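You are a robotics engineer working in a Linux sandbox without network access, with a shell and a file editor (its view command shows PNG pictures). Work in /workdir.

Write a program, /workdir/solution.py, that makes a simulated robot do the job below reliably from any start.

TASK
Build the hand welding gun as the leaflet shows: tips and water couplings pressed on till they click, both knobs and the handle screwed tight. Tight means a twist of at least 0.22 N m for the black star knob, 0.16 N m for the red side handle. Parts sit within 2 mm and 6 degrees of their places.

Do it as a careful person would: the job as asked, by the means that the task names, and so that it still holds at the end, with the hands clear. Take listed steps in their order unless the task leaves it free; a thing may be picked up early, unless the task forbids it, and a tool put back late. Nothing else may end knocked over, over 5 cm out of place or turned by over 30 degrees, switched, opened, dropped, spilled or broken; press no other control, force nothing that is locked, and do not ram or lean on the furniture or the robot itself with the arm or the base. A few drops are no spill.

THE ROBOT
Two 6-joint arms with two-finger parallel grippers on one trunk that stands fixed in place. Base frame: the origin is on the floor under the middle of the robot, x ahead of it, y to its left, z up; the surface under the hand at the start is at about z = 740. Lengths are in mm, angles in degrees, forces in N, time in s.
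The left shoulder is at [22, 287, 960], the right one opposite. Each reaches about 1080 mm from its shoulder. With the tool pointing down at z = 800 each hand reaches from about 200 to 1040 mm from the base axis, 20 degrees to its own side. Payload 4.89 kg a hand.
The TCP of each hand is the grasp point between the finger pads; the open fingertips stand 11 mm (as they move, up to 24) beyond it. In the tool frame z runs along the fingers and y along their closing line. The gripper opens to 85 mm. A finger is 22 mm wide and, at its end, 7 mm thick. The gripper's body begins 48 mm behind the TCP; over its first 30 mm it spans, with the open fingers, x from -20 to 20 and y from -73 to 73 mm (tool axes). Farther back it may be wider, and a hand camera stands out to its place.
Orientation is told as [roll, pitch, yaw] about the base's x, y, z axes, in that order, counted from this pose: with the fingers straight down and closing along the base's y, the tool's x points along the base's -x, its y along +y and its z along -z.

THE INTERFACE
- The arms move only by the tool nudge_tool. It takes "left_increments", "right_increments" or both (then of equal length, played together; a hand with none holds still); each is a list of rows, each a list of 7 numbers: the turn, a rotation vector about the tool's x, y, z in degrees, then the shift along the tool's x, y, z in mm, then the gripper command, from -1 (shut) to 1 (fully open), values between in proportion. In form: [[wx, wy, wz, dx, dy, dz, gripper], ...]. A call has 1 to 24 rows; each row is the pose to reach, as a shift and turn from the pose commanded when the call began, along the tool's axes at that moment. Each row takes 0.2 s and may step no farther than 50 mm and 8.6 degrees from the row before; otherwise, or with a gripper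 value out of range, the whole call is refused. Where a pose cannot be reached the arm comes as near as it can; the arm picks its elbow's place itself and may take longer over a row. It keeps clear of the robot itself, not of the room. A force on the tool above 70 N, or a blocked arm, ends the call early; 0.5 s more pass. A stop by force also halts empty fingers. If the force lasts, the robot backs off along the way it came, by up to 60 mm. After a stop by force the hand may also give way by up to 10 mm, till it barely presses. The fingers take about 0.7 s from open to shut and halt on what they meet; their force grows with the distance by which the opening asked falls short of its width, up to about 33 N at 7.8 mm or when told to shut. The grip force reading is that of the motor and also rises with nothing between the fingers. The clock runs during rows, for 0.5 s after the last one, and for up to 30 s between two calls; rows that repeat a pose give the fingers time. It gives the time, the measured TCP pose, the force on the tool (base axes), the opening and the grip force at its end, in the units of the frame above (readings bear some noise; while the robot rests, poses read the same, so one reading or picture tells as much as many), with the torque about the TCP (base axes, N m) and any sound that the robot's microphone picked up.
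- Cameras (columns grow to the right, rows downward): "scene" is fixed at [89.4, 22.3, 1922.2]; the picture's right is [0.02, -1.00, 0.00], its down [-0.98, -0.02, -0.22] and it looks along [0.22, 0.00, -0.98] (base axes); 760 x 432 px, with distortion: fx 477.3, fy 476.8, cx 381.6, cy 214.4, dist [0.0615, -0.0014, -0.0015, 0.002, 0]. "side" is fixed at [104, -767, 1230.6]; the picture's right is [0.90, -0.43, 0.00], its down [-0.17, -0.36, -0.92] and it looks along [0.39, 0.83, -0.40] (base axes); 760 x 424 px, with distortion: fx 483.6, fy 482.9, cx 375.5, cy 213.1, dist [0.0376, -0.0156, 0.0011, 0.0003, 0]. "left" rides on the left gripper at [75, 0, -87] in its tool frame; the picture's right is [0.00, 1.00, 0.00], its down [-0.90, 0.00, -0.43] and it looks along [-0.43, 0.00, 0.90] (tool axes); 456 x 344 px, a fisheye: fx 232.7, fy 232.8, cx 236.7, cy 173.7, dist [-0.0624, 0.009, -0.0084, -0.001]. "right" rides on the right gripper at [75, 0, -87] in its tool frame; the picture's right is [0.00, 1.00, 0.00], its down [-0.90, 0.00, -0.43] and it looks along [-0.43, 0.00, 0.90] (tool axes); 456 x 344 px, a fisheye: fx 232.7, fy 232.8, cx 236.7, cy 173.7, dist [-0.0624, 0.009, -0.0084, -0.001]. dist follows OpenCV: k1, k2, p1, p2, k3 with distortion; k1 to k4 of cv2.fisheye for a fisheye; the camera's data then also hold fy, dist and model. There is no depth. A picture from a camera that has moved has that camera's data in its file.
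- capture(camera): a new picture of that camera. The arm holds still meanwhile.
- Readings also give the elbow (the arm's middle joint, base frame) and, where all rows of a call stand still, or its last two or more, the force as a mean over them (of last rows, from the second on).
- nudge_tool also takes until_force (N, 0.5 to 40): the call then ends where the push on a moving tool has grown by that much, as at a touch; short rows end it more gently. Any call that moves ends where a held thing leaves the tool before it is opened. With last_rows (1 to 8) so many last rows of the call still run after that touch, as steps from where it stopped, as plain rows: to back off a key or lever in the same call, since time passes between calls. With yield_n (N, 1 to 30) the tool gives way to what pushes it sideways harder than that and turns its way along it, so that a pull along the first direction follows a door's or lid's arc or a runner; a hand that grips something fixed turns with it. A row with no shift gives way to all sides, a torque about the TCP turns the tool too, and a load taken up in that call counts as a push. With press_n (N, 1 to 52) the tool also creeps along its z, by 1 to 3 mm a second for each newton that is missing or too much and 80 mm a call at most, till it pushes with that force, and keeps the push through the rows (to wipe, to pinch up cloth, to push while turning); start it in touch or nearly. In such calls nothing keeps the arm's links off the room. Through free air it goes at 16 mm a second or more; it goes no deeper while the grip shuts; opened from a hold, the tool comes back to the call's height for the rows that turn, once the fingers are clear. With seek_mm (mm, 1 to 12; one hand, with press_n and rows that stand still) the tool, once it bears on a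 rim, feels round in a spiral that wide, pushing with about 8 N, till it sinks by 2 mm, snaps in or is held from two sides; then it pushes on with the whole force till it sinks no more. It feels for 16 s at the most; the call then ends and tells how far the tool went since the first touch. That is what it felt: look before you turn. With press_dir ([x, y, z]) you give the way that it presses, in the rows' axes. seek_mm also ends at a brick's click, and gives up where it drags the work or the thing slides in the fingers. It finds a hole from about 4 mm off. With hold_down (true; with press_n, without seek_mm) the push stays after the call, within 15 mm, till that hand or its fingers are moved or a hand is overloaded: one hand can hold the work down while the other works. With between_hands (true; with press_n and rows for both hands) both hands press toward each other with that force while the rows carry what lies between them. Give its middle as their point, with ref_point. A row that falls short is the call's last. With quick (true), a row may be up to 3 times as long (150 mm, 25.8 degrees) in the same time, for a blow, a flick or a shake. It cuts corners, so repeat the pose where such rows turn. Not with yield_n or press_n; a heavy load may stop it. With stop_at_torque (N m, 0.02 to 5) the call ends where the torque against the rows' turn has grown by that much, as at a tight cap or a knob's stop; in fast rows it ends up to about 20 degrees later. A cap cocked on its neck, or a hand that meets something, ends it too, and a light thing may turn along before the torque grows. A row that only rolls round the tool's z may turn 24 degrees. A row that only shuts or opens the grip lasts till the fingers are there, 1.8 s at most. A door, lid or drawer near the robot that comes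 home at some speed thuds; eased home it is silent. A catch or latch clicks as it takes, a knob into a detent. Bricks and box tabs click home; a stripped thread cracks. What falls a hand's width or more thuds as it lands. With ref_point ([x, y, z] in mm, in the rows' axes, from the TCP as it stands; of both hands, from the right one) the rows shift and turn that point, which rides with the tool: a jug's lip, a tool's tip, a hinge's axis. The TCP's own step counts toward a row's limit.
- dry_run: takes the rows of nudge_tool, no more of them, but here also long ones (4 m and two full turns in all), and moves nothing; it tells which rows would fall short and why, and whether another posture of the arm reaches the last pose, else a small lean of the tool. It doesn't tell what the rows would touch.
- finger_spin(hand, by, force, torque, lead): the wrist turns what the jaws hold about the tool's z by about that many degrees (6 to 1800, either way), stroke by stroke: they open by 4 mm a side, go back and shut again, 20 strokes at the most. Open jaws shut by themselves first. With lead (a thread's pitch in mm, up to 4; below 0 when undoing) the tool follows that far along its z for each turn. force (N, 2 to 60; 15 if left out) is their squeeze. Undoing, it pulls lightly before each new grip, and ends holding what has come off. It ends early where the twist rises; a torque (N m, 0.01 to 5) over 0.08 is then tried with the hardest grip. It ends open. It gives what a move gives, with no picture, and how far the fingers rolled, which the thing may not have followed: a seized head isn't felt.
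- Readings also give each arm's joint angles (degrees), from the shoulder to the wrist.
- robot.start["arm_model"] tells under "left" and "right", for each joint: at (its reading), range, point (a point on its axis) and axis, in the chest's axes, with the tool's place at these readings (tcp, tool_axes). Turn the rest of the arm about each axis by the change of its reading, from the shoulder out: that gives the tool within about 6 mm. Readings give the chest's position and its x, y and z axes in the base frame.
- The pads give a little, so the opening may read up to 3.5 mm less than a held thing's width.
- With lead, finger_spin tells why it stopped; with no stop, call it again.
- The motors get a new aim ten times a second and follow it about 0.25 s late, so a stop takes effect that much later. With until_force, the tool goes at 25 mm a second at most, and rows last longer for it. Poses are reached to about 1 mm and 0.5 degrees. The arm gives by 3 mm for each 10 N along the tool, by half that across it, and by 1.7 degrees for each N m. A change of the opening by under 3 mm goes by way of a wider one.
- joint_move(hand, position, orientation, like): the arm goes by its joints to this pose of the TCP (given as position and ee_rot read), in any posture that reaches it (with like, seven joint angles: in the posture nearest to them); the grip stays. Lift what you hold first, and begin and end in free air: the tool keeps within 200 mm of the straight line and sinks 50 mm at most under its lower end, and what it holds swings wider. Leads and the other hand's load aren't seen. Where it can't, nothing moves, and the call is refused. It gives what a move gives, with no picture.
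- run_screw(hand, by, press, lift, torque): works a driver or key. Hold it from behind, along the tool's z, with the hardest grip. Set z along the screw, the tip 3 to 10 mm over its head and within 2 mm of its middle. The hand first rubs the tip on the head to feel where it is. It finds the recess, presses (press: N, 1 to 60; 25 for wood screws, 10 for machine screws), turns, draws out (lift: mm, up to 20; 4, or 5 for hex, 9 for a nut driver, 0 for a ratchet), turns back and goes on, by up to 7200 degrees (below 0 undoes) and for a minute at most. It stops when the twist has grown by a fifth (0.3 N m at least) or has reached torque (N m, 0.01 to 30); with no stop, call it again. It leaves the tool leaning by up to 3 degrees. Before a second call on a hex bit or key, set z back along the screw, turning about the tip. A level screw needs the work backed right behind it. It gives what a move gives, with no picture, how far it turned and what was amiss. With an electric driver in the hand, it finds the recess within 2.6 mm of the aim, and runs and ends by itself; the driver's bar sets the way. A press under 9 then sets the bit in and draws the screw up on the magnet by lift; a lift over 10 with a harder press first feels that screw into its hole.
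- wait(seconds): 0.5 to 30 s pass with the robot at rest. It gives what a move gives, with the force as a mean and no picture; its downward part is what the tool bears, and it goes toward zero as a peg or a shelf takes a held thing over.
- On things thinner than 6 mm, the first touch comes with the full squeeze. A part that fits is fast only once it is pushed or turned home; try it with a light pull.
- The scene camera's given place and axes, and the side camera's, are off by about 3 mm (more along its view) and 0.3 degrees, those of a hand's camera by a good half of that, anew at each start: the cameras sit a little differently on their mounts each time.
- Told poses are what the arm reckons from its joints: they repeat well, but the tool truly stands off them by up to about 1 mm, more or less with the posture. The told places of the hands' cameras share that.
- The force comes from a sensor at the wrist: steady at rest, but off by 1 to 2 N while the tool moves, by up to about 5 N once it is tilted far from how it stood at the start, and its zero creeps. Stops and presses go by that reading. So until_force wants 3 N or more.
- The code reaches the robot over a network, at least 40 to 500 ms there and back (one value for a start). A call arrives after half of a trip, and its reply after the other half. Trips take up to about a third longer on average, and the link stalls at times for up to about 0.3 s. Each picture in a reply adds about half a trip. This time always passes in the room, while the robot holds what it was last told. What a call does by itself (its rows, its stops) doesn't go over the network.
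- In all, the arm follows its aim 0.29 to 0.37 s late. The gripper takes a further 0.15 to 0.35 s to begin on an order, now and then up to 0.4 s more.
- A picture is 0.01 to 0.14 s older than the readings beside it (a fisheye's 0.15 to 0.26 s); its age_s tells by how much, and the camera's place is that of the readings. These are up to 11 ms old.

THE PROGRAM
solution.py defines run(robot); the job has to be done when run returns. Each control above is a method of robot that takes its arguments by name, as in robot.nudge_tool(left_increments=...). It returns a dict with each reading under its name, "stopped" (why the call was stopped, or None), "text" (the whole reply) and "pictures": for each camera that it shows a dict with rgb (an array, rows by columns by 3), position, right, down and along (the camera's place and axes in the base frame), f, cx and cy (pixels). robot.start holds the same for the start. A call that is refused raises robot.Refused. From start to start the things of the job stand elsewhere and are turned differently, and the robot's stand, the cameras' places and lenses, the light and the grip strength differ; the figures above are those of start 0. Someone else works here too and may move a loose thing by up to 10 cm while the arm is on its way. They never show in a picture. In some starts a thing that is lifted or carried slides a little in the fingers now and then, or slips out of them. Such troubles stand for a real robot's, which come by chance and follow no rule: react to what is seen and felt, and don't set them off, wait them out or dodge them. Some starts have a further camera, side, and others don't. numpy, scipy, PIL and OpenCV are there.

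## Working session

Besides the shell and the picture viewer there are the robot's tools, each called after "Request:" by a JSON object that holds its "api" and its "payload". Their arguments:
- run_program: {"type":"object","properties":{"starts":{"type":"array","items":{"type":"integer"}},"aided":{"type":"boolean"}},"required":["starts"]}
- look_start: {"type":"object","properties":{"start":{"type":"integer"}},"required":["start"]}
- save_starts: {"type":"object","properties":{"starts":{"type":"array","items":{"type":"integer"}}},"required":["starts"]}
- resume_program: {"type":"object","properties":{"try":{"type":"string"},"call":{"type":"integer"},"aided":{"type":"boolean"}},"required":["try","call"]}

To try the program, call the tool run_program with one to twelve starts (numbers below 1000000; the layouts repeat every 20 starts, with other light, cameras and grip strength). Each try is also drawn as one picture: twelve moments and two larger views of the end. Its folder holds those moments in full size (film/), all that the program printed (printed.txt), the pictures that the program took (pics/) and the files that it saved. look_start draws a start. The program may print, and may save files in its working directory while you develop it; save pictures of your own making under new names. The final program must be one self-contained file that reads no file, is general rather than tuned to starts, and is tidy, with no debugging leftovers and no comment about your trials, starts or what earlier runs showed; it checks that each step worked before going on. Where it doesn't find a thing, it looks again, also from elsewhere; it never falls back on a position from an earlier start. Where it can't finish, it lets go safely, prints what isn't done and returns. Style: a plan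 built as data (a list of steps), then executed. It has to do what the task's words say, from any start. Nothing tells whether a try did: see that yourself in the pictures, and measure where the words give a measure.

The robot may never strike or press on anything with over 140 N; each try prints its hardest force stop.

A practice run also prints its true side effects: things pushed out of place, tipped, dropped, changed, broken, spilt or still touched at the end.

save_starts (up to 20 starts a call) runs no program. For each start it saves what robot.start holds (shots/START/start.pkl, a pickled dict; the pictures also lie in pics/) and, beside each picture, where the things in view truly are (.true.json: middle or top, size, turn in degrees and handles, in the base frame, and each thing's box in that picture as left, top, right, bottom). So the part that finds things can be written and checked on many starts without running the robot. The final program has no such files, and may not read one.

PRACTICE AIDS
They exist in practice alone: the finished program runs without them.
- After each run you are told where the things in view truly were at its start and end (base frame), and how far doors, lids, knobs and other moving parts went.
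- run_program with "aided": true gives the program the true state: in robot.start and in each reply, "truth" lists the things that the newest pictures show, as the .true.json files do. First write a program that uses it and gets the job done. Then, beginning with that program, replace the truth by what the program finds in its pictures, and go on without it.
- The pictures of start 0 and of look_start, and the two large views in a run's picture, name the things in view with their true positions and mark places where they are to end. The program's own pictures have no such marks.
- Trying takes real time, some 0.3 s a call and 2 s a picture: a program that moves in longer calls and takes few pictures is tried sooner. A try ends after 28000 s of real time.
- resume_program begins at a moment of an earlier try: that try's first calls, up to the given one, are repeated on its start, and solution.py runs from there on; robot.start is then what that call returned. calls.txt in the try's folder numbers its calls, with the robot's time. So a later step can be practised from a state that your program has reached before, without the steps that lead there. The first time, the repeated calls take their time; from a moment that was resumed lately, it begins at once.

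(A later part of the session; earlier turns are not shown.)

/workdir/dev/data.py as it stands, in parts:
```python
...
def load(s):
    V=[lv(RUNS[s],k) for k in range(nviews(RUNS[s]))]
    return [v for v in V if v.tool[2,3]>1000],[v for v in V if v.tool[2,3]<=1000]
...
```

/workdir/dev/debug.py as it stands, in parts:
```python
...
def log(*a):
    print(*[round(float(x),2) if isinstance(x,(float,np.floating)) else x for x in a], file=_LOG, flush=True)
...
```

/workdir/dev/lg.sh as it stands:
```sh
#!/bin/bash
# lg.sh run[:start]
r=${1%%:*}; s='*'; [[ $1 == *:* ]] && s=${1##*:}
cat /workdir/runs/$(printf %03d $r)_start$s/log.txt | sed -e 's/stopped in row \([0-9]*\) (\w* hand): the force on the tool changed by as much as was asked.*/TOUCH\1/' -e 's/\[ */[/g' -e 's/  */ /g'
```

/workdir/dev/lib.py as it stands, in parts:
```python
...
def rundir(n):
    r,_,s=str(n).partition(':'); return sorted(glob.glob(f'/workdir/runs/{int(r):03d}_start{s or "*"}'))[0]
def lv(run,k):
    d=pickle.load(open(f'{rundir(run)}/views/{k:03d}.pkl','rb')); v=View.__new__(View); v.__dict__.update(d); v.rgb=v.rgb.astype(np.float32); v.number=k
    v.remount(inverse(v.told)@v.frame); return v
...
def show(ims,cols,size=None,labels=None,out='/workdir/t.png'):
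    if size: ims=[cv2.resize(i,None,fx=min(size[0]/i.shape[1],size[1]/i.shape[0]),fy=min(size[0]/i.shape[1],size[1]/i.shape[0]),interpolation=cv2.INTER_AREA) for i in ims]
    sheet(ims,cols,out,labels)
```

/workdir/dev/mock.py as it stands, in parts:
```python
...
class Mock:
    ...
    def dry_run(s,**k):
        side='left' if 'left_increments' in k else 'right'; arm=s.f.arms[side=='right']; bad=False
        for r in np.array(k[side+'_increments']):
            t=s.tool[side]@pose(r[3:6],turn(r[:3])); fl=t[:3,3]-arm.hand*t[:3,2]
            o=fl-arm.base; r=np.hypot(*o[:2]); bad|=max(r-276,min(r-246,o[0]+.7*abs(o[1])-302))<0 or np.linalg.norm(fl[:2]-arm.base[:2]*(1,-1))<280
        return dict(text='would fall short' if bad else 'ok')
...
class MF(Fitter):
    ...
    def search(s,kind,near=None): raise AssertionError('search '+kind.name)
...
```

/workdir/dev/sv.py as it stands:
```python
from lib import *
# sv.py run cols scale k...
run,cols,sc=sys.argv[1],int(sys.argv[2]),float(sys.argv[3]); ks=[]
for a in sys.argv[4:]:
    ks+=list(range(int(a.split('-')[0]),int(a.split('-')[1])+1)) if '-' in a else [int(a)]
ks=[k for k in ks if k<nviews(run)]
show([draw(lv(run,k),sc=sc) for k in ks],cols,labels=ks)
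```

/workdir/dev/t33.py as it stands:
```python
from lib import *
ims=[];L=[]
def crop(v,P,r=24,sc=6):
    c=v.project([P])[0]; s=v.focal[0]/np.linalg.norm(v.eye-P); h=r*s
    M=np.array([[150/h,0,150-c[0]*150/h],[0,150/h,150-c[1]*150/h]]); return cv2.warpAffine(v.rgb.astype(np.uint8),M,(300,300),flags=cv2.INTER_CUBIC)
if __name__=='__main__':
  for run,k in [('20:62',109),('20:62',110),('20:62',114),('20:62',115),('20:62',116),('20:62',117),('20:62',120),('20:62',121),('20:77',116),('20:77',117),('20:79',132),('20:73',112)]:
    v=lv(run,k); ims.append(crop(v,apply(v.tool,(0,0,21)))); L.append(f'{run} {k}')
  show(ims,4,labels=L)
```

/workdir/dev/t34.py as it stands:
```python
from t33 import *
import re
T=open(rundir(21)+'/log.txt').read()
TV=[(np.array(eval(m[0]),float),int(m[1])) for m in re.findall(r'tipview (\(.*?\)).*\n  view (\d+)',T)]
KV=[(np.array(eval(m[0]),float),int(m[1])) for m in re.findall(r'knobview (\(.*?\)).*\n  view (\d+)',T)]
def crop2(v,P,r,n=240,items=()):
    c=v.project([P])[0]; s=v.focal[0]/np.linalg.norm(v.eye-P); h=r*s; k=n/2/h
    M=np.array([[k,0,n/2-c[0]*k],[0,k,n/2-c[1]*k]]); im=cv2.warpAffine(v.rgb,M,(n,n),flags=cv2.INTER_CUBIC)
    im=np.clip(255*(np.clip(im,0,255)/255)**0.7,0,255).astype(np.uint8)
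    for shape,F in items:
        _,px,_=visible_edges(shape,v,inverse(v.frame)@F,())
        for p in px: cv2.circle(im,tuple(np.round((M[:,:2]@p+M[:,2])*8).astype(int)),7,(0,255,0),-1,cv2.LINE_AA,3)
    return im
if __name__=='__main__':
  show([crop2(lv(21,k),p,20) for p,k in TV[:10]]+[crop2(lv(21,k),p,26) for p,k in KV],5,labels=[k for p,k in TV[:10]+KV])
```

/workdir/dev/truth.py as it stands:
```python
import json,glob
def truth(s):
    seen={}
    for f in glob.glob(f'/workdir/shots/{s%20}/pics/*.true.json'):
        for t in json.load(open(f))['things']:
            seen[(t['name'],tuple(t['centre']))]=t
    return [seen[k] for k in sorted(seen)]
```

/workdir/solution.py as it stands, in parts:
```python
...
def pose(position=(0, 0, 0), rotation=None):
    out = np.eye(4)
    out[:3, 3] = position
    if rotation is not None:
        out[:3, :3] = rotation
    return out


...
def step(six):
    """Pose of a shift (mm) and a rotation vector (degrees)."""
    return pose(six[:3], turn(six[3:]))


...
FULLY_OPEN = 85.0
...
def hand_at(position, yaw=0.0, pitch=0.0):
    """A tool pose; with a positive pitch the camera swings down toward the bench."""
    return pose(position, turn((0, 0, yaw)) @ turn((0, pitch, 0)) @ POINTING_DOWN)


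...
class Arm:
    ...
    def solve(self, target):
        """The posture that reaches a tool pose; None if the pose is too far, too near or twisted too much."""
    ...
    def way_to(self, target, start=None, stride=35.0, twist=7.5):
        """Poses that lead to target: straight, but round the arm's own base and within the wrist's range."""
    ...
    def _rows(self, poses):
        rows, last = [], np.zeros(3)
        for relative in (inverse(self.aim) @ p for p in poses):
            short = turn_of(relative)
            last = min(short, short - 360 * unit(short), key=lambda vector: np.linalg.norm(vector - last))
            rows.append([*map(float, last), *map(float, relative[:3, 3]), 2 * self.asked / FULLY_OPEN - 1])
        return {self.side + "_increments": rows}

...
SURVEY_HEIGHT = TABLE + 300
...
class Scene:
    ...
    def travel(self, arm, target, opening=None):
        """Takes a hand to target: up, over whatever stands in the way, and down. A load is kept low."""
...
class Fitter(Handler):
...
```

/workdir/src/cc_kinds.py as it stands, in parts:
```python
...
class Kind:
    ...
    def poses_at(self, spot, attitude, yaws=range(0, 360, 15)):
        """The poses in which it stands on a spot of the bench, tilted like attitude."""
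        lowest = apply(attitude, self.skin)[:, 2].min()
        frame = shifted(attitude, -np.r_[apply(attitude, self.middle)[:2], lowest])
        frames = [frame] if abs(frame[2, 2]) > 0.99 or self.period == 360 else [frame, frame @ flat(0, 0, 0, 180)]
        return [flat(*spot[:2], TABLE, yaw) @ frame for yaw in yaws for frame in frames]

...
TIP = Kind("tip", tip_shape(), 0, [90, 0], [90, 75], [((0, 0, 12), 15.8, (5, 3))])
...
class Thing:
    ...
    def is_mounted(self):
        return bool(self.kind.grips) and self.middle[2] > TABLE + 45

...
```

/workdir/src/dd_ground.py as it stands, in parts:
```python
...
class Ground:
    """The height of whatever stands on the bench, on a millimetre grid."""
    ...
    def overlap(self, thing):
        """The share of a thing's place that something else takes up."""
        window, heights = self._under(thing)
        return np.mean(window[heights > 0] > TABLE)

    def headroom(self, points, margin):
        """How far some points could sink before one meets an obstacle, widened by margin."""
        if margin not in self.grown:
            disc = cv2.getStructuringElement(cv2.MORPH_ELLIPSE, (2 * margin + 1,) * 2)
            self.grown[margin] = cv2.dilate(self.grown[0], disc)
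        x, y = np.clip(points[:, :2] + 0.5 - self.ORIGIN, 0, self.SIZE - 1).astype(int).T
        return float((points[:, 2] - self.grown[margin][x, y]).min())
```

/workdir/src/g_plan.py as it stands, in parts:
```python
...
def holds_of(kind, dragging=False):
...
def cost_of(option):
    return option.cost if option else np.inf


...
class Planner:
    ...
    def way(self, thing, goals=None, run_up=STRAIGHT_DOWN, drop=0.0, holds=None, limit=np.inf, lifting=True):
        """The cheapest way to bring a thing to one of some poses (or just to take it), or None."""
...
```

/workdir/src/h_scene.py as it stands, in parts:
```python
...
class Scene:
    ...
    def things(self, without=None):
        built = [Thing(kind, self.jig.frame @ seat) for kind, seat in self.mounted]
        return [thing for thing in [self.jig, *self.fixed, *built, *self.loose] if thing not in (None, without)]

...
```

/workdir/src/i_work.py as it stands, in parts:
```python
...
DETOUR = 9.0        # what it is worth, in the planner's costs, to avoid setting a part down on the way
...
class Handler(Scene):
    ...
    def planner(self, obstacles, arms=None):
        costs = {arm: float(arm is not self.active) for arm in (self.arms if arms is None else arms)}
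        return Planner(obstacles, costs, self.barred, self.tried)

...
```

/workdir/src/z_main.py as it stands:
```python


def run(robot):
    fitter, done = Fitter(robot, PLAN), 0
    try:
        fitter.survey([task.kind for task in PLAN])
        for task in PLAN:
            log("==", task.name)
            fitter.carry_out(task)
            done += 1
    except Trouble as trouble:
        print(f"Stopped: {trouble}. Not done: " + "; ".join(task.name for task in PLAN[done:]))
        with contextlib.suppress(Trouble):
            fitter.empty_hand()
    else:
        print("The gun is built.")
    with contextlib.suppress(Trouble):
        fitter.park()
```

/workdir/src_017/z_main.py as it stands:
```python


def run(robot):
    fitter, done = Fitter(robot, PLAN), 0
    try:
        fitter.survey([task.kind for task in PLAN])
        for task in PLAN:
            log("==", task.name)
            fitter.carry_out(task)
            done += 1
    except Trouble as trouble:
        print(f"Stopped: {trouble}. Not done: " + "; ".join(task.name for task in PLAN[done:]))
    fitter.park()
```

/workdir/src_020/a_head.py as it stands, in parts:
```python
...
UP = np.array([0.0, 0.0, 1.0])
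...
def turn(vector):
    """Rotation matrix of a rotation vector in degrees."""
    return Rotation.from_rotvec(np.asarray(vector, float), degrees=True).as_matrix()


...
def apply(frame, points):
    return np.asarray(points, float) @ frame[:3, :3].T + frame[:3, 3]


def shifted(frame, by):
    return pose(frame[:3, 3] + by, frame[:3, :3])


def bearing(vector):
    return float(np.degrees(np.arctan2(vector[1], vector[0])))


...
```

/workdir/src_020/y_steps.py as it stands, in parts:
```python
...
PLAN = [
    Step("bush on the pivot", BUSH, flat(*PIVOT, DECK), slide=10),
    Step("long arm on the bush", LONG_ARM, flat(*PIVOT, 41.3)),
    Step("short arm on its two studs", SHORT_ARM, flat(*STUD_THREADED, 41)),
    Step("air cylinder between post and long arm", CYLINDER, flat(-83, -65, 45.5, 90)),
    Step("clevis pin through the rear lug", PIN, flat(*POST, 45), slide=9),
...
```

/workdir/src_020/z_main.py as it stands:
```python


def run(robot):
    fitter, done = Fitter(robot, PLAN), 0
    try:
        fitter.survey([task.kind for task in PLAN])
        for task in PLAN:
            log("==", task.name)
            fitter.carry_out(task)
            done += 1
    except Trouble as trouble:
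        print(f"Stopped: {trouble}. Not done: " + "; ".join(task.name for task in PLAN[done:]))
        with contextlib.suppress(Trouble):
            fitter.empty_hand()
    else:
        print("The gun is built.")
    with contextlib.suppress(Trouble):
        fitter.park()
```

```bash
cd /workdir/dev; python3 -c "
import pickle; W=pickle.load(open('worlds.pkl','rb')); print(sorted(W))"; cat > t44.py <<'E'
from t29 import *
def state(k,i,frame):
    f=MF(k)
    for task in PLAN[:i]:
        f.loose.remove(next(t for t in f.loose if t.kind is task.kind)); f.mounted.append((task.kind,task.seat))
    task=PLAN[i]; same=[t for t in f.loose if t.kind is task.kind]; t=same[0]
    for o in same[1:]: f.loose.remove(o)
    t.frame=frame(f); return f,t,task
if __name__=='__main__':
  f,t,task=state(36,16,lambda f: TIP.poses_at(np.array([313.8,187.3,740]),TIP.rests[0],[bearing((-.4,-.91))])[0])
  print(t.middle,t.frame[:3,2],[ (o.kind.name,o.middle) for o in f.fixed], f.jig.frame[:3,3])
  pl=f.planner(f.things(t))
  print('lift',pl.way(t), pl.roofs.overlap(t))
  w=pl.way(t,holds=holds_of(TIP,True),lifting=False); print('drag',w and (w.cost,w.arm.side,w.hold.width))
  walls = Ground([o for o in f.things(t) if not o.is_mounted()])
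  for distance, yaw in itertools.product((30, 55, 80), range(0, 360, 30)):
    shift = turn(yaw * UP) @ (distance, 0, 0)
    swept = apply(t.frame, TIP.skin) + np.linspace(0.2, 1, 8)[:, None, None] * shift
    h=walls.headroom(swept.reshape(-1, 3), 3)
    if h>-1: print(distance,yaw,h,cost_of(pl.way(Thing(TIP, shifted(t.frame, shift)), limit=DETOUR)), cost_of(pl.way(t,[shifted(t.frame, shift)], -shift / 2, holds=holds_of(TIP, True), lifting=False)))
E
python3 t44.py
```

```text
[20, 21, 22, 23, 24, 25, 26, 27, 28, 31, 35, 36, 38, 39, 40, 41, 44, 45, 46, 47, 48, 49, 50, 55]
[313.8 187.3 747.9] [-0.4  -0.92  0.  ] [('backdrop', array([ 868.,  220., 1190.])), ('leaflet', array([718.73, 210.48, 872.5 ])), ('tray', array([283.79, 159.53, 745.75])), ('rack', array([479.74,   4.6 , 753.5 ]))] [495.5 220.  740. ]
lift None 0.0
drag (np.float64(10.804835982458094), 'right', np.float64(22.9))
30 60 0.0 inf inf
30 90 0.0 8.49497323328125 18.192469435305078
30 270 0.0 inf inf
30 300 0.0 inf inf
55 90 0.0 inf 16.743164365090898
55 270 0.0 inf 17.435467564614658
80 90 0.0 inf 16.147495887262096
80 270 0.0 inf 17.446397064214135
```

```bash
cd /workdir/dev; ./lg.sh 22:82 | grep -v "^ #" | awk '/^ view/{v=$2; next} {printf "v%s %s\n", v, $0}' | cut -c1-170 | sed 's/array//g; s/np.float32//g' | grep -v "held\|jig \[" | grep -A22 "DROPPING clevis" | head -50; cat > t43.py <<'E'
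from lib import *
from t34 import crop2
import sys
run=sys.argv[1]; p=np.array(eval(sys.argv[2]),float); r=float(sys.argv[3]); ims=[];L=[]
for k in map(int,sys.argv[4:]):
    v=lv(run,k); ims.append(crop2(v,p,r,n=300)); L.append(f'{run} {k}')
show(ims,4,labels=L)
E
```

```text
v61 DROPPING clevis pin 43.61 213.5
v61 TROUBLE dropped on purpose
v88 refound clevis pin [588.67 482.64 758. ] [0. 0. 1.] 0.07
v88 way clevis pin right 0.18 0.0 0.0 0.18 0.0 33.8
v89 close look clevis pin [(([-0.02, 1.58, 0. ]), ([0., 0., 1.]), 0.0, (0.17001154))]
v90 between [-0.11 -0.23 0. ] 0.42
v91 gauge [-0.35 0.8 0. -0. -0. -0. ] 0.49 [0.3 0.71 -0.89 -0. 0. -0. ] 0.5
v92 gauge [-0.65 -0.16 0. -0. 0. 0. ] 0.55 [-0.1 -0.22 -0.72 -0. 0. 0.01] 0.55
v92 landed [-0.08 -0.11 0.89]
v92 centring 0.11
v92 centring 0.11
v92 centring 0.11
v92 centring 0.11
v93 placed [-0.66 0.12 0. ] -0.0 0.56
v93 == clevis pin through the rod's eye
v93 way clevis pin left 1.27 0.0 0.12 0.15 0.0 33.8
v94 close look clevis pin [(([2.08, -0.95, 0. ]), ([0., 0., 1.]), 0.0, 0.09181477094995905)]
v95 between [0.78 -1.59 0. ] 0.35
v95 TROUBLE the clevis pin was missed by the fingers
v122 refound clevis pin [268.86 -271.34 758. ] [0. 0. 1.] 0.06
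v122 out of reach right [([268.86, -271.34, 789.21])] [np.float64(0.0)]
v122 way clevis pin right 4.5 1.38 1.51 1.62 15.0 33.8
v123 close look clevis pin [(([-64.34, 69.19, 0. ]), ([0., 0., 1.]), 0.0, (0.111111194))]
```

```bash
cd /workdir/dev; ./lg.sh 22:82 | grep "^found" | cut -c1-100 | grep "pin\|plate\|shunt\|rack\|tray"; ./lg.sh 22:82 | grep -B3 -A12 "DROPPING clevis" | cut -c1-150; python3 t43.py 22:82 "(608,-252,750)" 70 60 62 63 64; cp ../t.png ../t2.png;  python3 sv.py 22:82 3 1 62 63 64 89 94 95
```

```text
found tray [334.99 59.49 745.75] 0.08 1.0 0.31
found rack [530.06 -94.94 753.5 ] -0.01 1.0 0.24
found side plate [579.35 -288.54 758.25] -50.81 1.0 0.32
found shunt [571.79 477.31 747. ] 85.52 1.0 0.29
found clevis pin [321.19 216.25 758. ] 0.0 1.0 0.23
found clevis pin [670.27 -50.53 758. ] 0.0 1.0 0.2
 #204 t=463.2 l p=[670.4 -50.8 813.8] r=[0.0, 0.0, -15.2] F=[-0.8 0.3 -1.4] T=[-0.03 -0.12 0.02] w=17.6 g=23.4
 view 61
gauge [-0.19 -0.34 0. 0. 0. 0. ] 0.45 [0.03 -0.29 -0.35 0. 0. 0. ] 0.45
DROPPING clevis pin 43.61 213.5
 #207 t=467.9 l p=[670.3 -51.5 953.1] r=[-32.3, 31.0, -24.0] F=[-1. -0.7 -0.6] T=[0.1 -0.06 0.06] w=17.6 g=23.9
 #208 t=469.4 l p=[670.3 -51.5 953.3] r=[-32.3, 31.0, -24.0] F=[-0.8 -0.9 -0.3] T=[0.12 -0.03 0.03] w=29.5 g=0.1 heard: thud
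TROUBLE dropped on purpose
 #209 t=471.6 l p=[670.3 -51.5 953.3] r=[-32.3, 31.0, -24.0] F=[-0.6 -1.1 -0.4] T=[0.13 -0.01 0.01] w=23.6 g=0.1
 #210 t=473.1 l p=[670.3 -51.5 953.2] r=[-32.3, 31.0, -24.0] F=[-0.5 -0.9 -0.3] T=[0.13 -0.01 0.02] w=23.6 g=0.1
 #211 t=480.9 l p=[670.1 -51.8 910. ] r=[-0.1, 0.0, -109.7] F=[-0.6 0.4 0. ] T=[-0.04 -0.09 0.02] w=85.2 g=0.0
 view 62
 #213 t=486.3 l p=[669.8 -51.7 909.2] r=[0.1, 0.0, 0.1] F=[-0.5 0.5 -0.4] T=[-0.06 -0.08 0.03] w=85.2 g=0.0
 view 63
 #215 t=491.9 l p=[670.3 -51.8 909.6] r=[0.2, -0.1, 110.1] F=[-0.5 0.6 -0.7] T=[-0.09 -0.09 0.02] w=85.2 g=0.2
 view 64
 #217 t=499.2 l p=[374. 686.3 1029.4] r=[-0.3, -0.4, 8.5] F=[-0.3 0.1 -0.4] T=[0. -0.08 0.02] w=85.2 g=0.1
```

View /workdir/t.png

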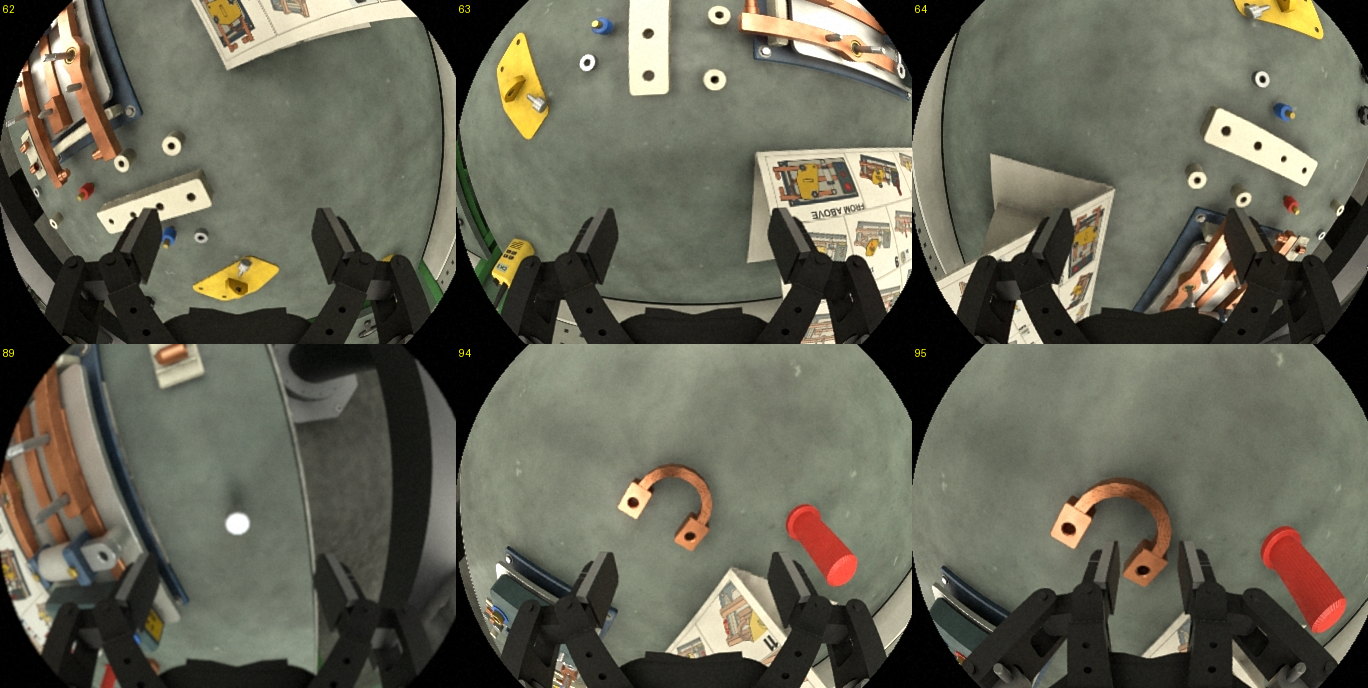

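View /workdir/t2.png

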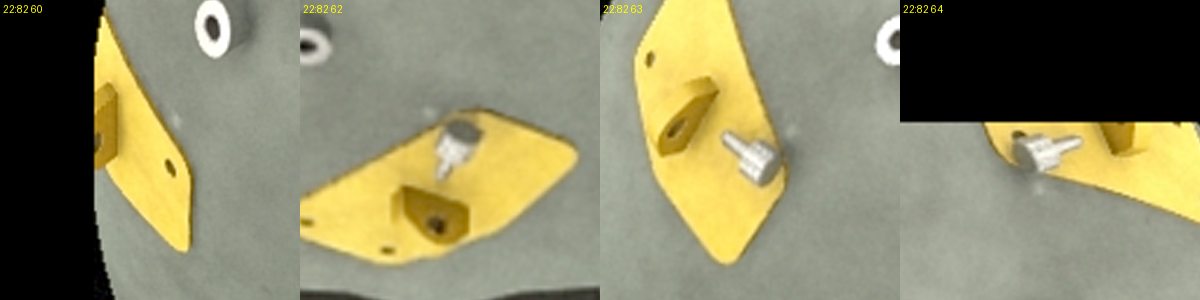

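```bash
cd /workdir/runs; cat > /tmp/s.py <<'E'
import sys,re,glob
import numpy as np
tot=0
for f in sorted(glob.glob('0[12][0-9]_*/log.txt')):
    if int(f[:3])<15: continue
    lines=open(f).read().split('\n'); held='';t0=0;p0=None;t=0;p=None; drop=False; jig=None
    for i,l in enumerate(lines):
        m=re.search(r't=([\d.]+) . p=\[(.*?)\]',l)
        if m: t=float(m[1]); p=np.array(m[2].split(),float)
        if l.startswith('found tray'):
            n=list(map(float,re.findall(r'-?\d+\.?\d*',l))); jig=np.array([n[0]+210.5,n[1]+61])
        if l.startswith('held'): held=l.split('[')[0][5:]; t0=t; p0=p; tot+=1
        if l.startswith('TROUBLE') and ('left the' in l or 'turned in' in l or 'hangs' in l):
            nxt=[x for x in lines[i+1:i+200] if x.startswith('refound')][:1]
            q=np.array(re.findall(r'-?\d+\.?\d*',nxt[0])[:2],float) if nxt else p[:2]*np.nan
            print(f[:11],held,f'dt {t-t0:.1f} moved {np.linalg.norm((p-p0)[:2]):.0f} up {p[2]-p0[2]:.0f} rel jig',(p[:2]-jig).round(),'bounce',round(np.linalg.norm(q-p[:2]),0),l[8:70])
print(tot)
E
python3 /tmp/s.py
```

```text
017_start41 clevis pin  dt 2.5 moved 0 up 25 rel jig [  -9. -452.] bounce 46.0 stopped in row 5 (left hand): the held thing left the tool; th
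017_start47 long arm  dt 5.6 moved 62 up 113 rel jig [-171.  176.] bounce 85.0 stopped in row 8 (left hand): the held thing left the tool; th
017_start49 flanged bush  dt 1.7 moved 0 up 25 rel jig [-260. -380.] bounce 4.0 the flanged bush has left the fingers
017_start49 flanged bush  dt 2.7 moved 0 up 25 rel jig [-260. -380.] bounce 4.0 stopped in row 1 (left hand): the held thing left the tool; th
017_start49 air cylinder  dt 2.2 moved 1 up 25 rel jig [-47. 466.] bounce 5.0 stopped in row 5 (left hand): the held thing left the tool; th
020_start63 flanged bush  dt 6.8 moved 326 up 115 rel jig [   9. -131.] bounce 137.0 stopped in row 16 (left hand): the held thing left the tool; t
020_start63 flanged bush  dt 1.9 moved 0 up 25 rel jig [  18. -267.] bounce 1.0 the flanged bush has left the fingers
020_start63 red coupling  dt 2.0 moved 0 up 25 rel jig [-199. -203.] bounce 1.0 the red coupling has left the fingers
020_start64 nylon spacer  dt 1.7 moved 0 up 25 rel jig [ 126. -137.] bounce 10.0 the nylon spacer has left the fingers
020_start71 nylon spacer  dt 4.9 moved 131 up 114 rel jig [-157. -201.] bounce 134.0 stopped in row 10 (left hand): the held thing left the tool; t
020_start77 short arm  dt 5.7 moved 50 up 113 rel jig [-128.  312.] bounce 56.0 stopped in row 8 (left hand): the held thing left the tool; th
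020_start77 short arm  dt 2.5 moved 0 up 25 rel jig [-118.  365.] bounce 10.0 stopped in row 5 (left hand): the held thing left the tool; th
020_start78 short arm  dt 5.5 moved 112 up 115 rel jig [-106.  284.] bounce 119.0 stopped in row 10 (left hand): the held thing left the tool; t
020_start79 flanged bush  dt 6.3 moved 285 up 110 rel jig [ 1. -1.] bounce 76.0 stopped in row 15 (right hand): the held thing left the tool; 
020_start79 long arm  dt 4.5 moved 120 up 114 rel jig [-114.   91.] bounce 134.0 stopped in row 10 (right hand): the held thing left the tool; 
020_start79 tip  dt 21.1 moved 150 up 63 rel jig [ -88. -126.] bounce 183.0 stopped in row 4 (right hand): the held thing left the tool; t
022_start81 nylon spacer  dt 5.5 moved 172 up 53 rel jig [-140. -337.] bounce 175.0 stopped in row 8 (right hand): the held thing left the tool; t
022_start84 flanged bush  dt 5.2 moved 76 up 113 rel jig [ 30. -46.] bounce 72.0 stopped in row 8 (left hand): the held thing left the tool; th
022_start84 long arm  dt 2.0 moved 1 up 25 rel jig [-191.  210.] bounce 26.0 the long arm has left the fingers
022_start85 clevis pin  dt 1.8 moved 1 up 25 rel jig [ -82. -172.] bounce 601.0 the clevis pin has turned in the fingers
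022_start85 shunt  dt 4.9 moved 206 up 79 rel jig [ 88. 260.] bounce 138.0 stopped in row 9 (left hand): the held thing left the tool; th
022_start85 shunt  dt 5.4 moved 284 up 103 rel jig [ 37. 131.] bounce 157.0 stopped in row 12 (left hand): the held thing left the tool; t
022_start86 flanged bush  dt 1.9 moved 1 up 24 rel jig [-223. -316.] bounce 23.0 the flanged bush has left the fingers
022_start95 short arm  dt 5.1 moved 250 up 107 rel jig [-99. 149.] bounce 140.0 stopped in row 11 (left hand): the held thing left the tool; t
659
```

```bash
cd /workdir/runs; grep -c "out of reach" 022_*/log.txt 020_*/log.txt | tr '\n' ' '; grep -n dry_run 022_start80/calls.txt | head -3 | cut -c1-300; cd ../dev; for s in 80 81 85 86; do echo "--- $s"; ./lg.sh 22:$s | grep -v "^ #" | awk '/^ view/{v=$2; next} {printf "v%s %s\n", v, $0}' | sed 's/array//g; s/np.float32//g; s/np.float64//g' | grep -B3 -A1 "no way to take" | cut -c1-150 | head -24; done
```

```text
022_start80/log.txt:11 022_start81/log.txt:6 022_start82/log.txt:1 022_start84/log.txt:5 022_start85/log.txt:5 022_start86/log.txt:8 022_start87/log.txt:3 022_start88/log.txt:0 022_start89/log.txt:12 022_start90/log.txt:1 022_start95/log.txt:12 022_start96/log.txt:6 020_start62/log.txt:0 020_start63/log.txt:1 020_start64/log.txt:14 020_start67/log.txt:13 020_start71/log.txt:0 020_start72/log.txt:0 020_start73/log.txt:0 020_start74/log.txt:0 020_start76/log.txt:5 020_start77/log.txt:1 020_start78/log.txt:1 020_start79/log.txt:6 72:72 166.6 s dry_run
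73:73 166.7 s dry_run
76:76 172.0 s dry_run
--- 80
v132 refound side handle [394.29 575.69 756.62] [-0.82 -0.57 -0.06] 0.19
v132 detour inf True
v132 out of reach left [([367.58, 557.14, 771.51])] [(33.40000000000001)]
v132 TROUBLE no way to take hold
v132 detour inf False
--
v137 close look side handle [(([7.24, -17.62, 0. ]), ([0.96, 0.28, -0.06]), -163.5186132837201, (0.09167301))]
v137 detour inf True
v137 out of reach left [([419.19, 442.99, 768.15])] [(33.40000000000001)]
v137 TROUBLE no way to take hold
v137 detour inf False
--
v143 close look side handle [(([-0.19, -2.74, 0. ]), ([-1. , 0.01, -0.06]), -0.5345761685243067, (0.17968997))]
v143 detour inf True
v143 out of reach left [([418.1 , 447.41, 768.15])] [(33.40000000000002)]
v143 TROUBLE no way to take hold
v143 detour inf False
--
v148 close look side handle [(([-5.37, 7.36, 0. ]), ([-0.97, 0.24, -0.06]), -13.978451890695757, (0.13998754))]
v148 detour inf True
v148 out of reach left [([405.64, 465.72, 769.85])] [(33.40000000000001)]
v148 TROUBLE no way to take hold
v148 detour inf False
--
--- 81
v141 detour inf False
v141 out of reach right [([687.12, 129.44, 762.87])] [(60.00000000000001)]
v141 out of reach left [([687.12, 129.44, 762.87])] [(60.00000000000001)]
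v141 TROUBLE no way to take hold
v141 detour inf False
--
v159 gauge [0.15 -0.32 0. 0. 0. -0.02] 0.62 [-0.27 -0.29 -1.26 -0. -0. -0.08] 0.63
v160 gauge [0.68 0.63 0. 0. -0. -0.09] 0.43 [0.03 0.51 0.54 -0. -0. -0.41] 0.44
v161 close look star knob [(([-4.72, -3.37, 0. ]), ([0.87, 0.49, 0. ]), 119.03760363318752, (0.1390748))]
v161 TROUBLE no way to take hold
v161 detour inf True
--
v190 refound tip [362.07 234.85 747.9 ] [0.99 -0.11 0. ] 0.16
v190 way tip left 2.72 0.38 0.29 2.05 0.0 31.8
v191 close look tip [(([5.16, -1.25, 3.55]), ([0., 0., 1.]), 0.0, (0.10264814))]
v191 TROUBLE no way to take hold
v191 detour inf True
--
v222 close look tip [(([3.08, -2.71, 0. ]), ([1. , -0.09, 0. ]), -4.878190260204834, (0.21680766))]
v222 way tip left 4.33 0.0 1.6 2.73 0.0 27.8
v223 close look tip [(([-2.96, 4.42, 3.55]), ([0., 0., 1.]), 0.0, (0.15253447))]
v223 TROUBLE no way to take hold
v223 detour inf True
--- 85
v134 out of reach left [([390.8 , -303.81, 771.15])] [(29.999999999999993)]
v134 out of reach left [([389.63, -305.13, 764.19])] [(59.99999999999999)]
v134 out of reach right [([394.13, -300.05, 771.75])] [(44.999999999999986)]
v134 TROUBLE no way to take hold
v134 detour inf True
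--- 86
v35 out of reach left [([265.23, -265.75, 768.59])] [(21.00000000000002)]
v35 out of reach left [([266.76, -260.87, 767.04])] [(51.000000000000014)]
v35 out of reach left [([270.06, -250.38, 774.07]), ([362.37, -300.31, 760.25])] [(21.00000000000002), (53.99999999999999)]
v35 TROUBLE no way to take hold
v35 detour inf False
```

```bash
cd /workdir/dev; cat mk.sh; cat stress.py; cat > reach2.py <<'E'


def run(robot):
    rng = np.random.default_rng(5)
    f = Fitter(robot, PLAN); out = []
    park = lambda arm: hand_at((80, np.sign(arm.base[1]) * 770, SURVEY_HEIGHT))
    f.active = f.arms[1]
    for arm in f.arms:
        home = hand_at((560, arm.base[1] * 0.6, 950))
        f.travel(arm, home, FULLY_OPEN)
        n = 0
        while n < 550:
            p = np.array([rng.uniform(220, 900), rng.uniform(-450, 800), rng.uniform(755, 800)])
            tool = hand_at(p, rng.uniform(-180, 180), rng.choice([-45, -30, -15, 15, 30, 45, 60, 60, 45]))
            if rng.random() < 0.2: tool = tool @ step((0, 0, 0, rng.choice([-21, 21]), 0, 0))
            ps = arm.solve(tool)
            if not ps or ps.strain > 4: continue
            n += 1
            path = [arm.aim]
            back = tool @ pose((0, 0, -50)); back = shifted(back, max(0, -100 * back[2, 0]) * UP)
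            for target in (back, tool):
                path += arm.way_to(target, path[-1], stride=400, twist=90)
            try: text = robot.dry_run(**arm._rows(path[1:]))["text"]
            except robot.Refused as e: text = 'REFUSED ' + str(e)
            out.append((arm.side, tool, np.array(path), text))
    _pk.dump(out, open('reach2.pkl', 'wb'))
    f.park()
E
./mk.sh dev/reach2.py; tail -5 ../solution.py
```

```text
#!/bin/bash
# mk.sh [experiment.py] : build solution.py with debugging
cd /workdir; export LC_ALL=C; cat src/[a-y]*.py dev/debug.py ${1:-src/z_main.py} > solution.py; python3 -m py_compile solution.py
class Clumsy(Fitter):
    """practice only: drops some parts on purpose, tilted, to exercise the recovery"""
    rng=None; dropped=set()
    def take(self, thing, choose):
        way=super().take(thing, choose); arm=way.arm; kind=thing.kind
        if self.rng is None: self.rng=np.random.default_rng(int(abs(self.jig.frame[0,3]*1000+self.arms[0].mount[0,3]*1e5)))
        p={KNOB:.4,BUSH:.5,PIN:.25,COLLAR:.2,SPACER:.15,TIP:.2,HANDLE:.5,RED_COUPLING:.2,BLUE_COUPLING:.2}.get(kind,.1)
        if self.count not in self.dropped:
            self.dropped.add(self.count)
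            if self.rng.random()<p:
                small=kind.radius<30
                for _ in range(30):
                    lean=turn(self.rng.uniform(25,55)*unit(np.r_[self.rng.normal(size=2),0])*(1 if small else .3))
                    t=pose(arm.aim[:3,3]+(0,0,20),lean@arm.aim[:3,:3]); t=self.raised(arm,t,room=self.rng.uniform(35,55),margin=15)
                    if arm.solve(t) and lean_of(t)<60 and arm.would_reach([t]):
                        log('DROPPING',kind.name,lean_of(t),t[2,3]-TABLE); self.travel(arm,t); arm.grip(self.width+12)
                        raise Trouble('dropped on purpose')
        return way
def run(robot):
    fitter, done = Clumsy(robot, PLAN), 0
    try:
        fitter.survey([task.kind for task in PLAN])
        for task in PLAN:
            log("==", task.name); fitter.count=done
            fitter.carry_out(task)
            done += 1
    except Trouble as trouble:
        print(f"Stopped: {trouble}. Not done: " + "; ".join(task.name for task in PLAN[done:]))
        with contextlib.suppress(Trouble):
            fitter.empty_hand()
    else:
        print("The gun is built.")
    with contextlib.suppress(Trouble):
        fitter.park()
            try: text = robot.dry_run(**arm._rows(path[1:]))["text"]
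            except robot.Refused as e: text = 'REFUSED ' + str(e)
            out.append((arm.side, tool, np.array(path), text))
    _pk.dump(out, open('reach2.pkl', 'wb'))
    f.park()
```

Request:
{"api": "run_program", "payload": {"starts": [80]}}

```text
start 80: the program ran to its end; ended at 100 s after 1109 calls; force stops 0; side effects: none; picture: runs/023_start80/film.png
truly, at the start (base frame, mm): flanged bush middle [261.0, 3.0, 750.0], turned -161.0 degrees; short copper arm middle [435.0, 513.0, 748.0], turned -99.0 degrees; long copper arm middle [288.0, 561.0, 760.0], turned -75.0 degrees; air cylinder middle [461.0, 681.0, 759.0], turned -79.0 degrees; clevis pin middle [482.0, 31.0, 758.0], turned -167.0 degrees; clevis pin middle [599.0, 198.0, 758.0], turned -19.0 degrees; copper shunt middle [621.0, 543.0, 747.0], turned -136.0 degrees; steel collar middle [326.0, -276.0, 746.0], turned 78.0 degrees; steel collar middle [453.0, -7.0, 746.0], turned -77.0 degrees; nylon spacer middle [275.0, 330.0, 753.0], turned 104.0 degrees; nylon spacer middle [382.0, -113.0, 753.0], turned -148.0 degrees; nylon spacer middle [324.0, -66.0, 753.0], turned 175.0 degrees; yellow side plate middle [451.0, -250.0, 758.0], turned 17.0 degrees; copper gun tip middle [285.0, 131.0, 756.0], turned -90.0 degrees; copper gun tip middle [285.0, 87.0, 756.0], turned -90.0 degrees; black star knob middle [307.0, -220.0, 751.0], turned -140.0 degrees
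truly, at the end (base frame, mm): flanged bush middle [261.0, 3.0, 750.0], turned -161.0 degrees; short copper arm middle [435.0, 513.0, 748.0], turned -99.0 degrees; long copper arm middle [288.0, 561.0, 760.0], turned -75.0 degrees; air cylinder middle [461.0, 681.0, 759.0], turned -79.0 degrees; clevis pin middle [482.0, 31.0, 758.0], turned -167.0 degrees; clevis pin middle [599.0, 198.0, 758.0], turned -19.0 degrees; copper shunt middle [621.0, 543.0, 747.0], turned -136.0 degrees; steel collar middle [326.0, -276.0, 746.0], turned 78.0 degrees; steel collar middle [453.0, -7.0, 746.0], turned -77.0 degrees; nylon spacer middle [275.0, 330.0, 753.0], turned 104.0 degrees; nylon spacer middle [382.0, -113.0, 753.0], turned -148.0 degrees; nylon spacer middle [324.0, -66.0, 753.0], turned 175.0 degrees; yellow side plate middle [451.0, -250.0, 758.0], turned 17.0 degrees; copper gun tip middle [285.0, 131.0, 756.0], turned -90.0 degrees; copper gun tip middle [285.0, 87.0, 756.0], turned -90.0 degrees; black star knob middle [307.0, -220.0, 751.0], turned -140.0 degrees
```

```bash
cd /workdir/dev; ./mk.sh; cat > t45.py <<'E'
from mock import *
D=pickle.load(open(rundir(23)+'/reach2.pkl','rb'))
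import collections
if __name__=='__main__':
  c=collections.Counter(re.sub(r'-?[\d.]+','#',t)[:260] for *_,t in D)
  for k,v in c.most_common(25): print(v,k)
E
python3 t45.py
```

```text
994 every row is in reach
17 right hand would fall short: row #, # (row #: joint # at its end (# is at the shoulder); short by # mm and # degrees; no clear posture reaches the last pose from here; it does with the tool turned by [#, #, #] degrees about the base axes)
15 right hand would fall short: row #, # (row #: the arm would meet the robot's body; short by # mm and # degrees; no clear posture reaches the last pose from here; it does with the tool turned by [#, #, #] degrees about the base axes)
11 left hand would fall short: row #, # (row #: joint # at its end (# is at the shoulder); short by # mm and # degrees; no clear posture reaches the last pose from here; it does with the tool turned by [#, #, #] degrees about the base axes)
11 right hand would fall short: row # (row #: joint # at its end (# is at the shoulder); short by # mm and # degrees; another posture of the arm reaches the last pose)
8 left hand would fall short: row #, # (row #: the arm would meet the robot's body; short by # mm and # degrees; no clear posture reaches the last pose from here; it does with the tool turned by [#, #, #] degrees about the base axes)
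8 left hand would fall short: row #, # (row #: the arm would meet the robot's body; short by # mm and # degrees; another posture of the arm reaches the last pose)
8 left hand would fall short: row # (row #: joint # at its end (# is at the shoulder); short by # mm and # degrees; another posture of the arm reaches the last pose)
8 right hand would fall short: row # (row #: the arm would meet the robot's body; short by # mm and # degrees; no clear posture reaches the last pose from here; it does with the tool turned by [#, #, #] degrees about the base axes)
3 left hand would fall short: row #, # (row #: joint # at its end (# is at the shoulder); short by # mm and # degrees; another posture of the arm reaches the last pose)
3 left hand would fall short: row # (row #: the arm would meet the robot's body; short by # mm and # degrees; another posture of the arm reaches the last pose)
3 right hand would fall short: row #, # (row #: joint # at its end (# is at the shoulder); short by # mm and # degrees; another posture of the arm reaches the last pose)
2 left hand would fall short: row # (row #: the arm would meet the other arm; short by # mm and # degrees; another posture of the arm reaches the last pose)
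2 left hand would fall short: row # (row #: the arm would meet the robot's body; short by # mm and # degrees; no clear posture reaches the last pose from here; it does with the tool turned by [#, #, #] degrees about the base axes)
2 right hand would fall short: row #, # (row #: the arm would meet the robot's body; short by # mm and # degrees; another posture of the arm reaches the last pose)
1 left hand would fall short: row #, # (row #: the arm would meet the other arm; short by # mm and # degrees; another posture of the arm reaches the last pose)
1 left hand would fall short: row #, # (row #: the arm would meet the other arm; short by # mm and # degrees; no clear posture reaches the last pose from here; it does with the tool turned by [#, #, #] degrees about the base axes)
1 right hand would fall short: row # (row #: the arm would meet the robot's body; short by # mm and # degrees; another posture of the arm reaches the last pose)
1 right hand would fall short: row # (row #: the arm would meet the other arm; short by # mm and # degrees; another posture of the arm reaches the last pose)
1 right hand would fall short: row #, # (row #: the arm would meet the other arm; short by # mm and # degrees; no clear posture reaches the last pose from here; it does with the tool turned by [#, #, #] degrees about the base axes)
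```

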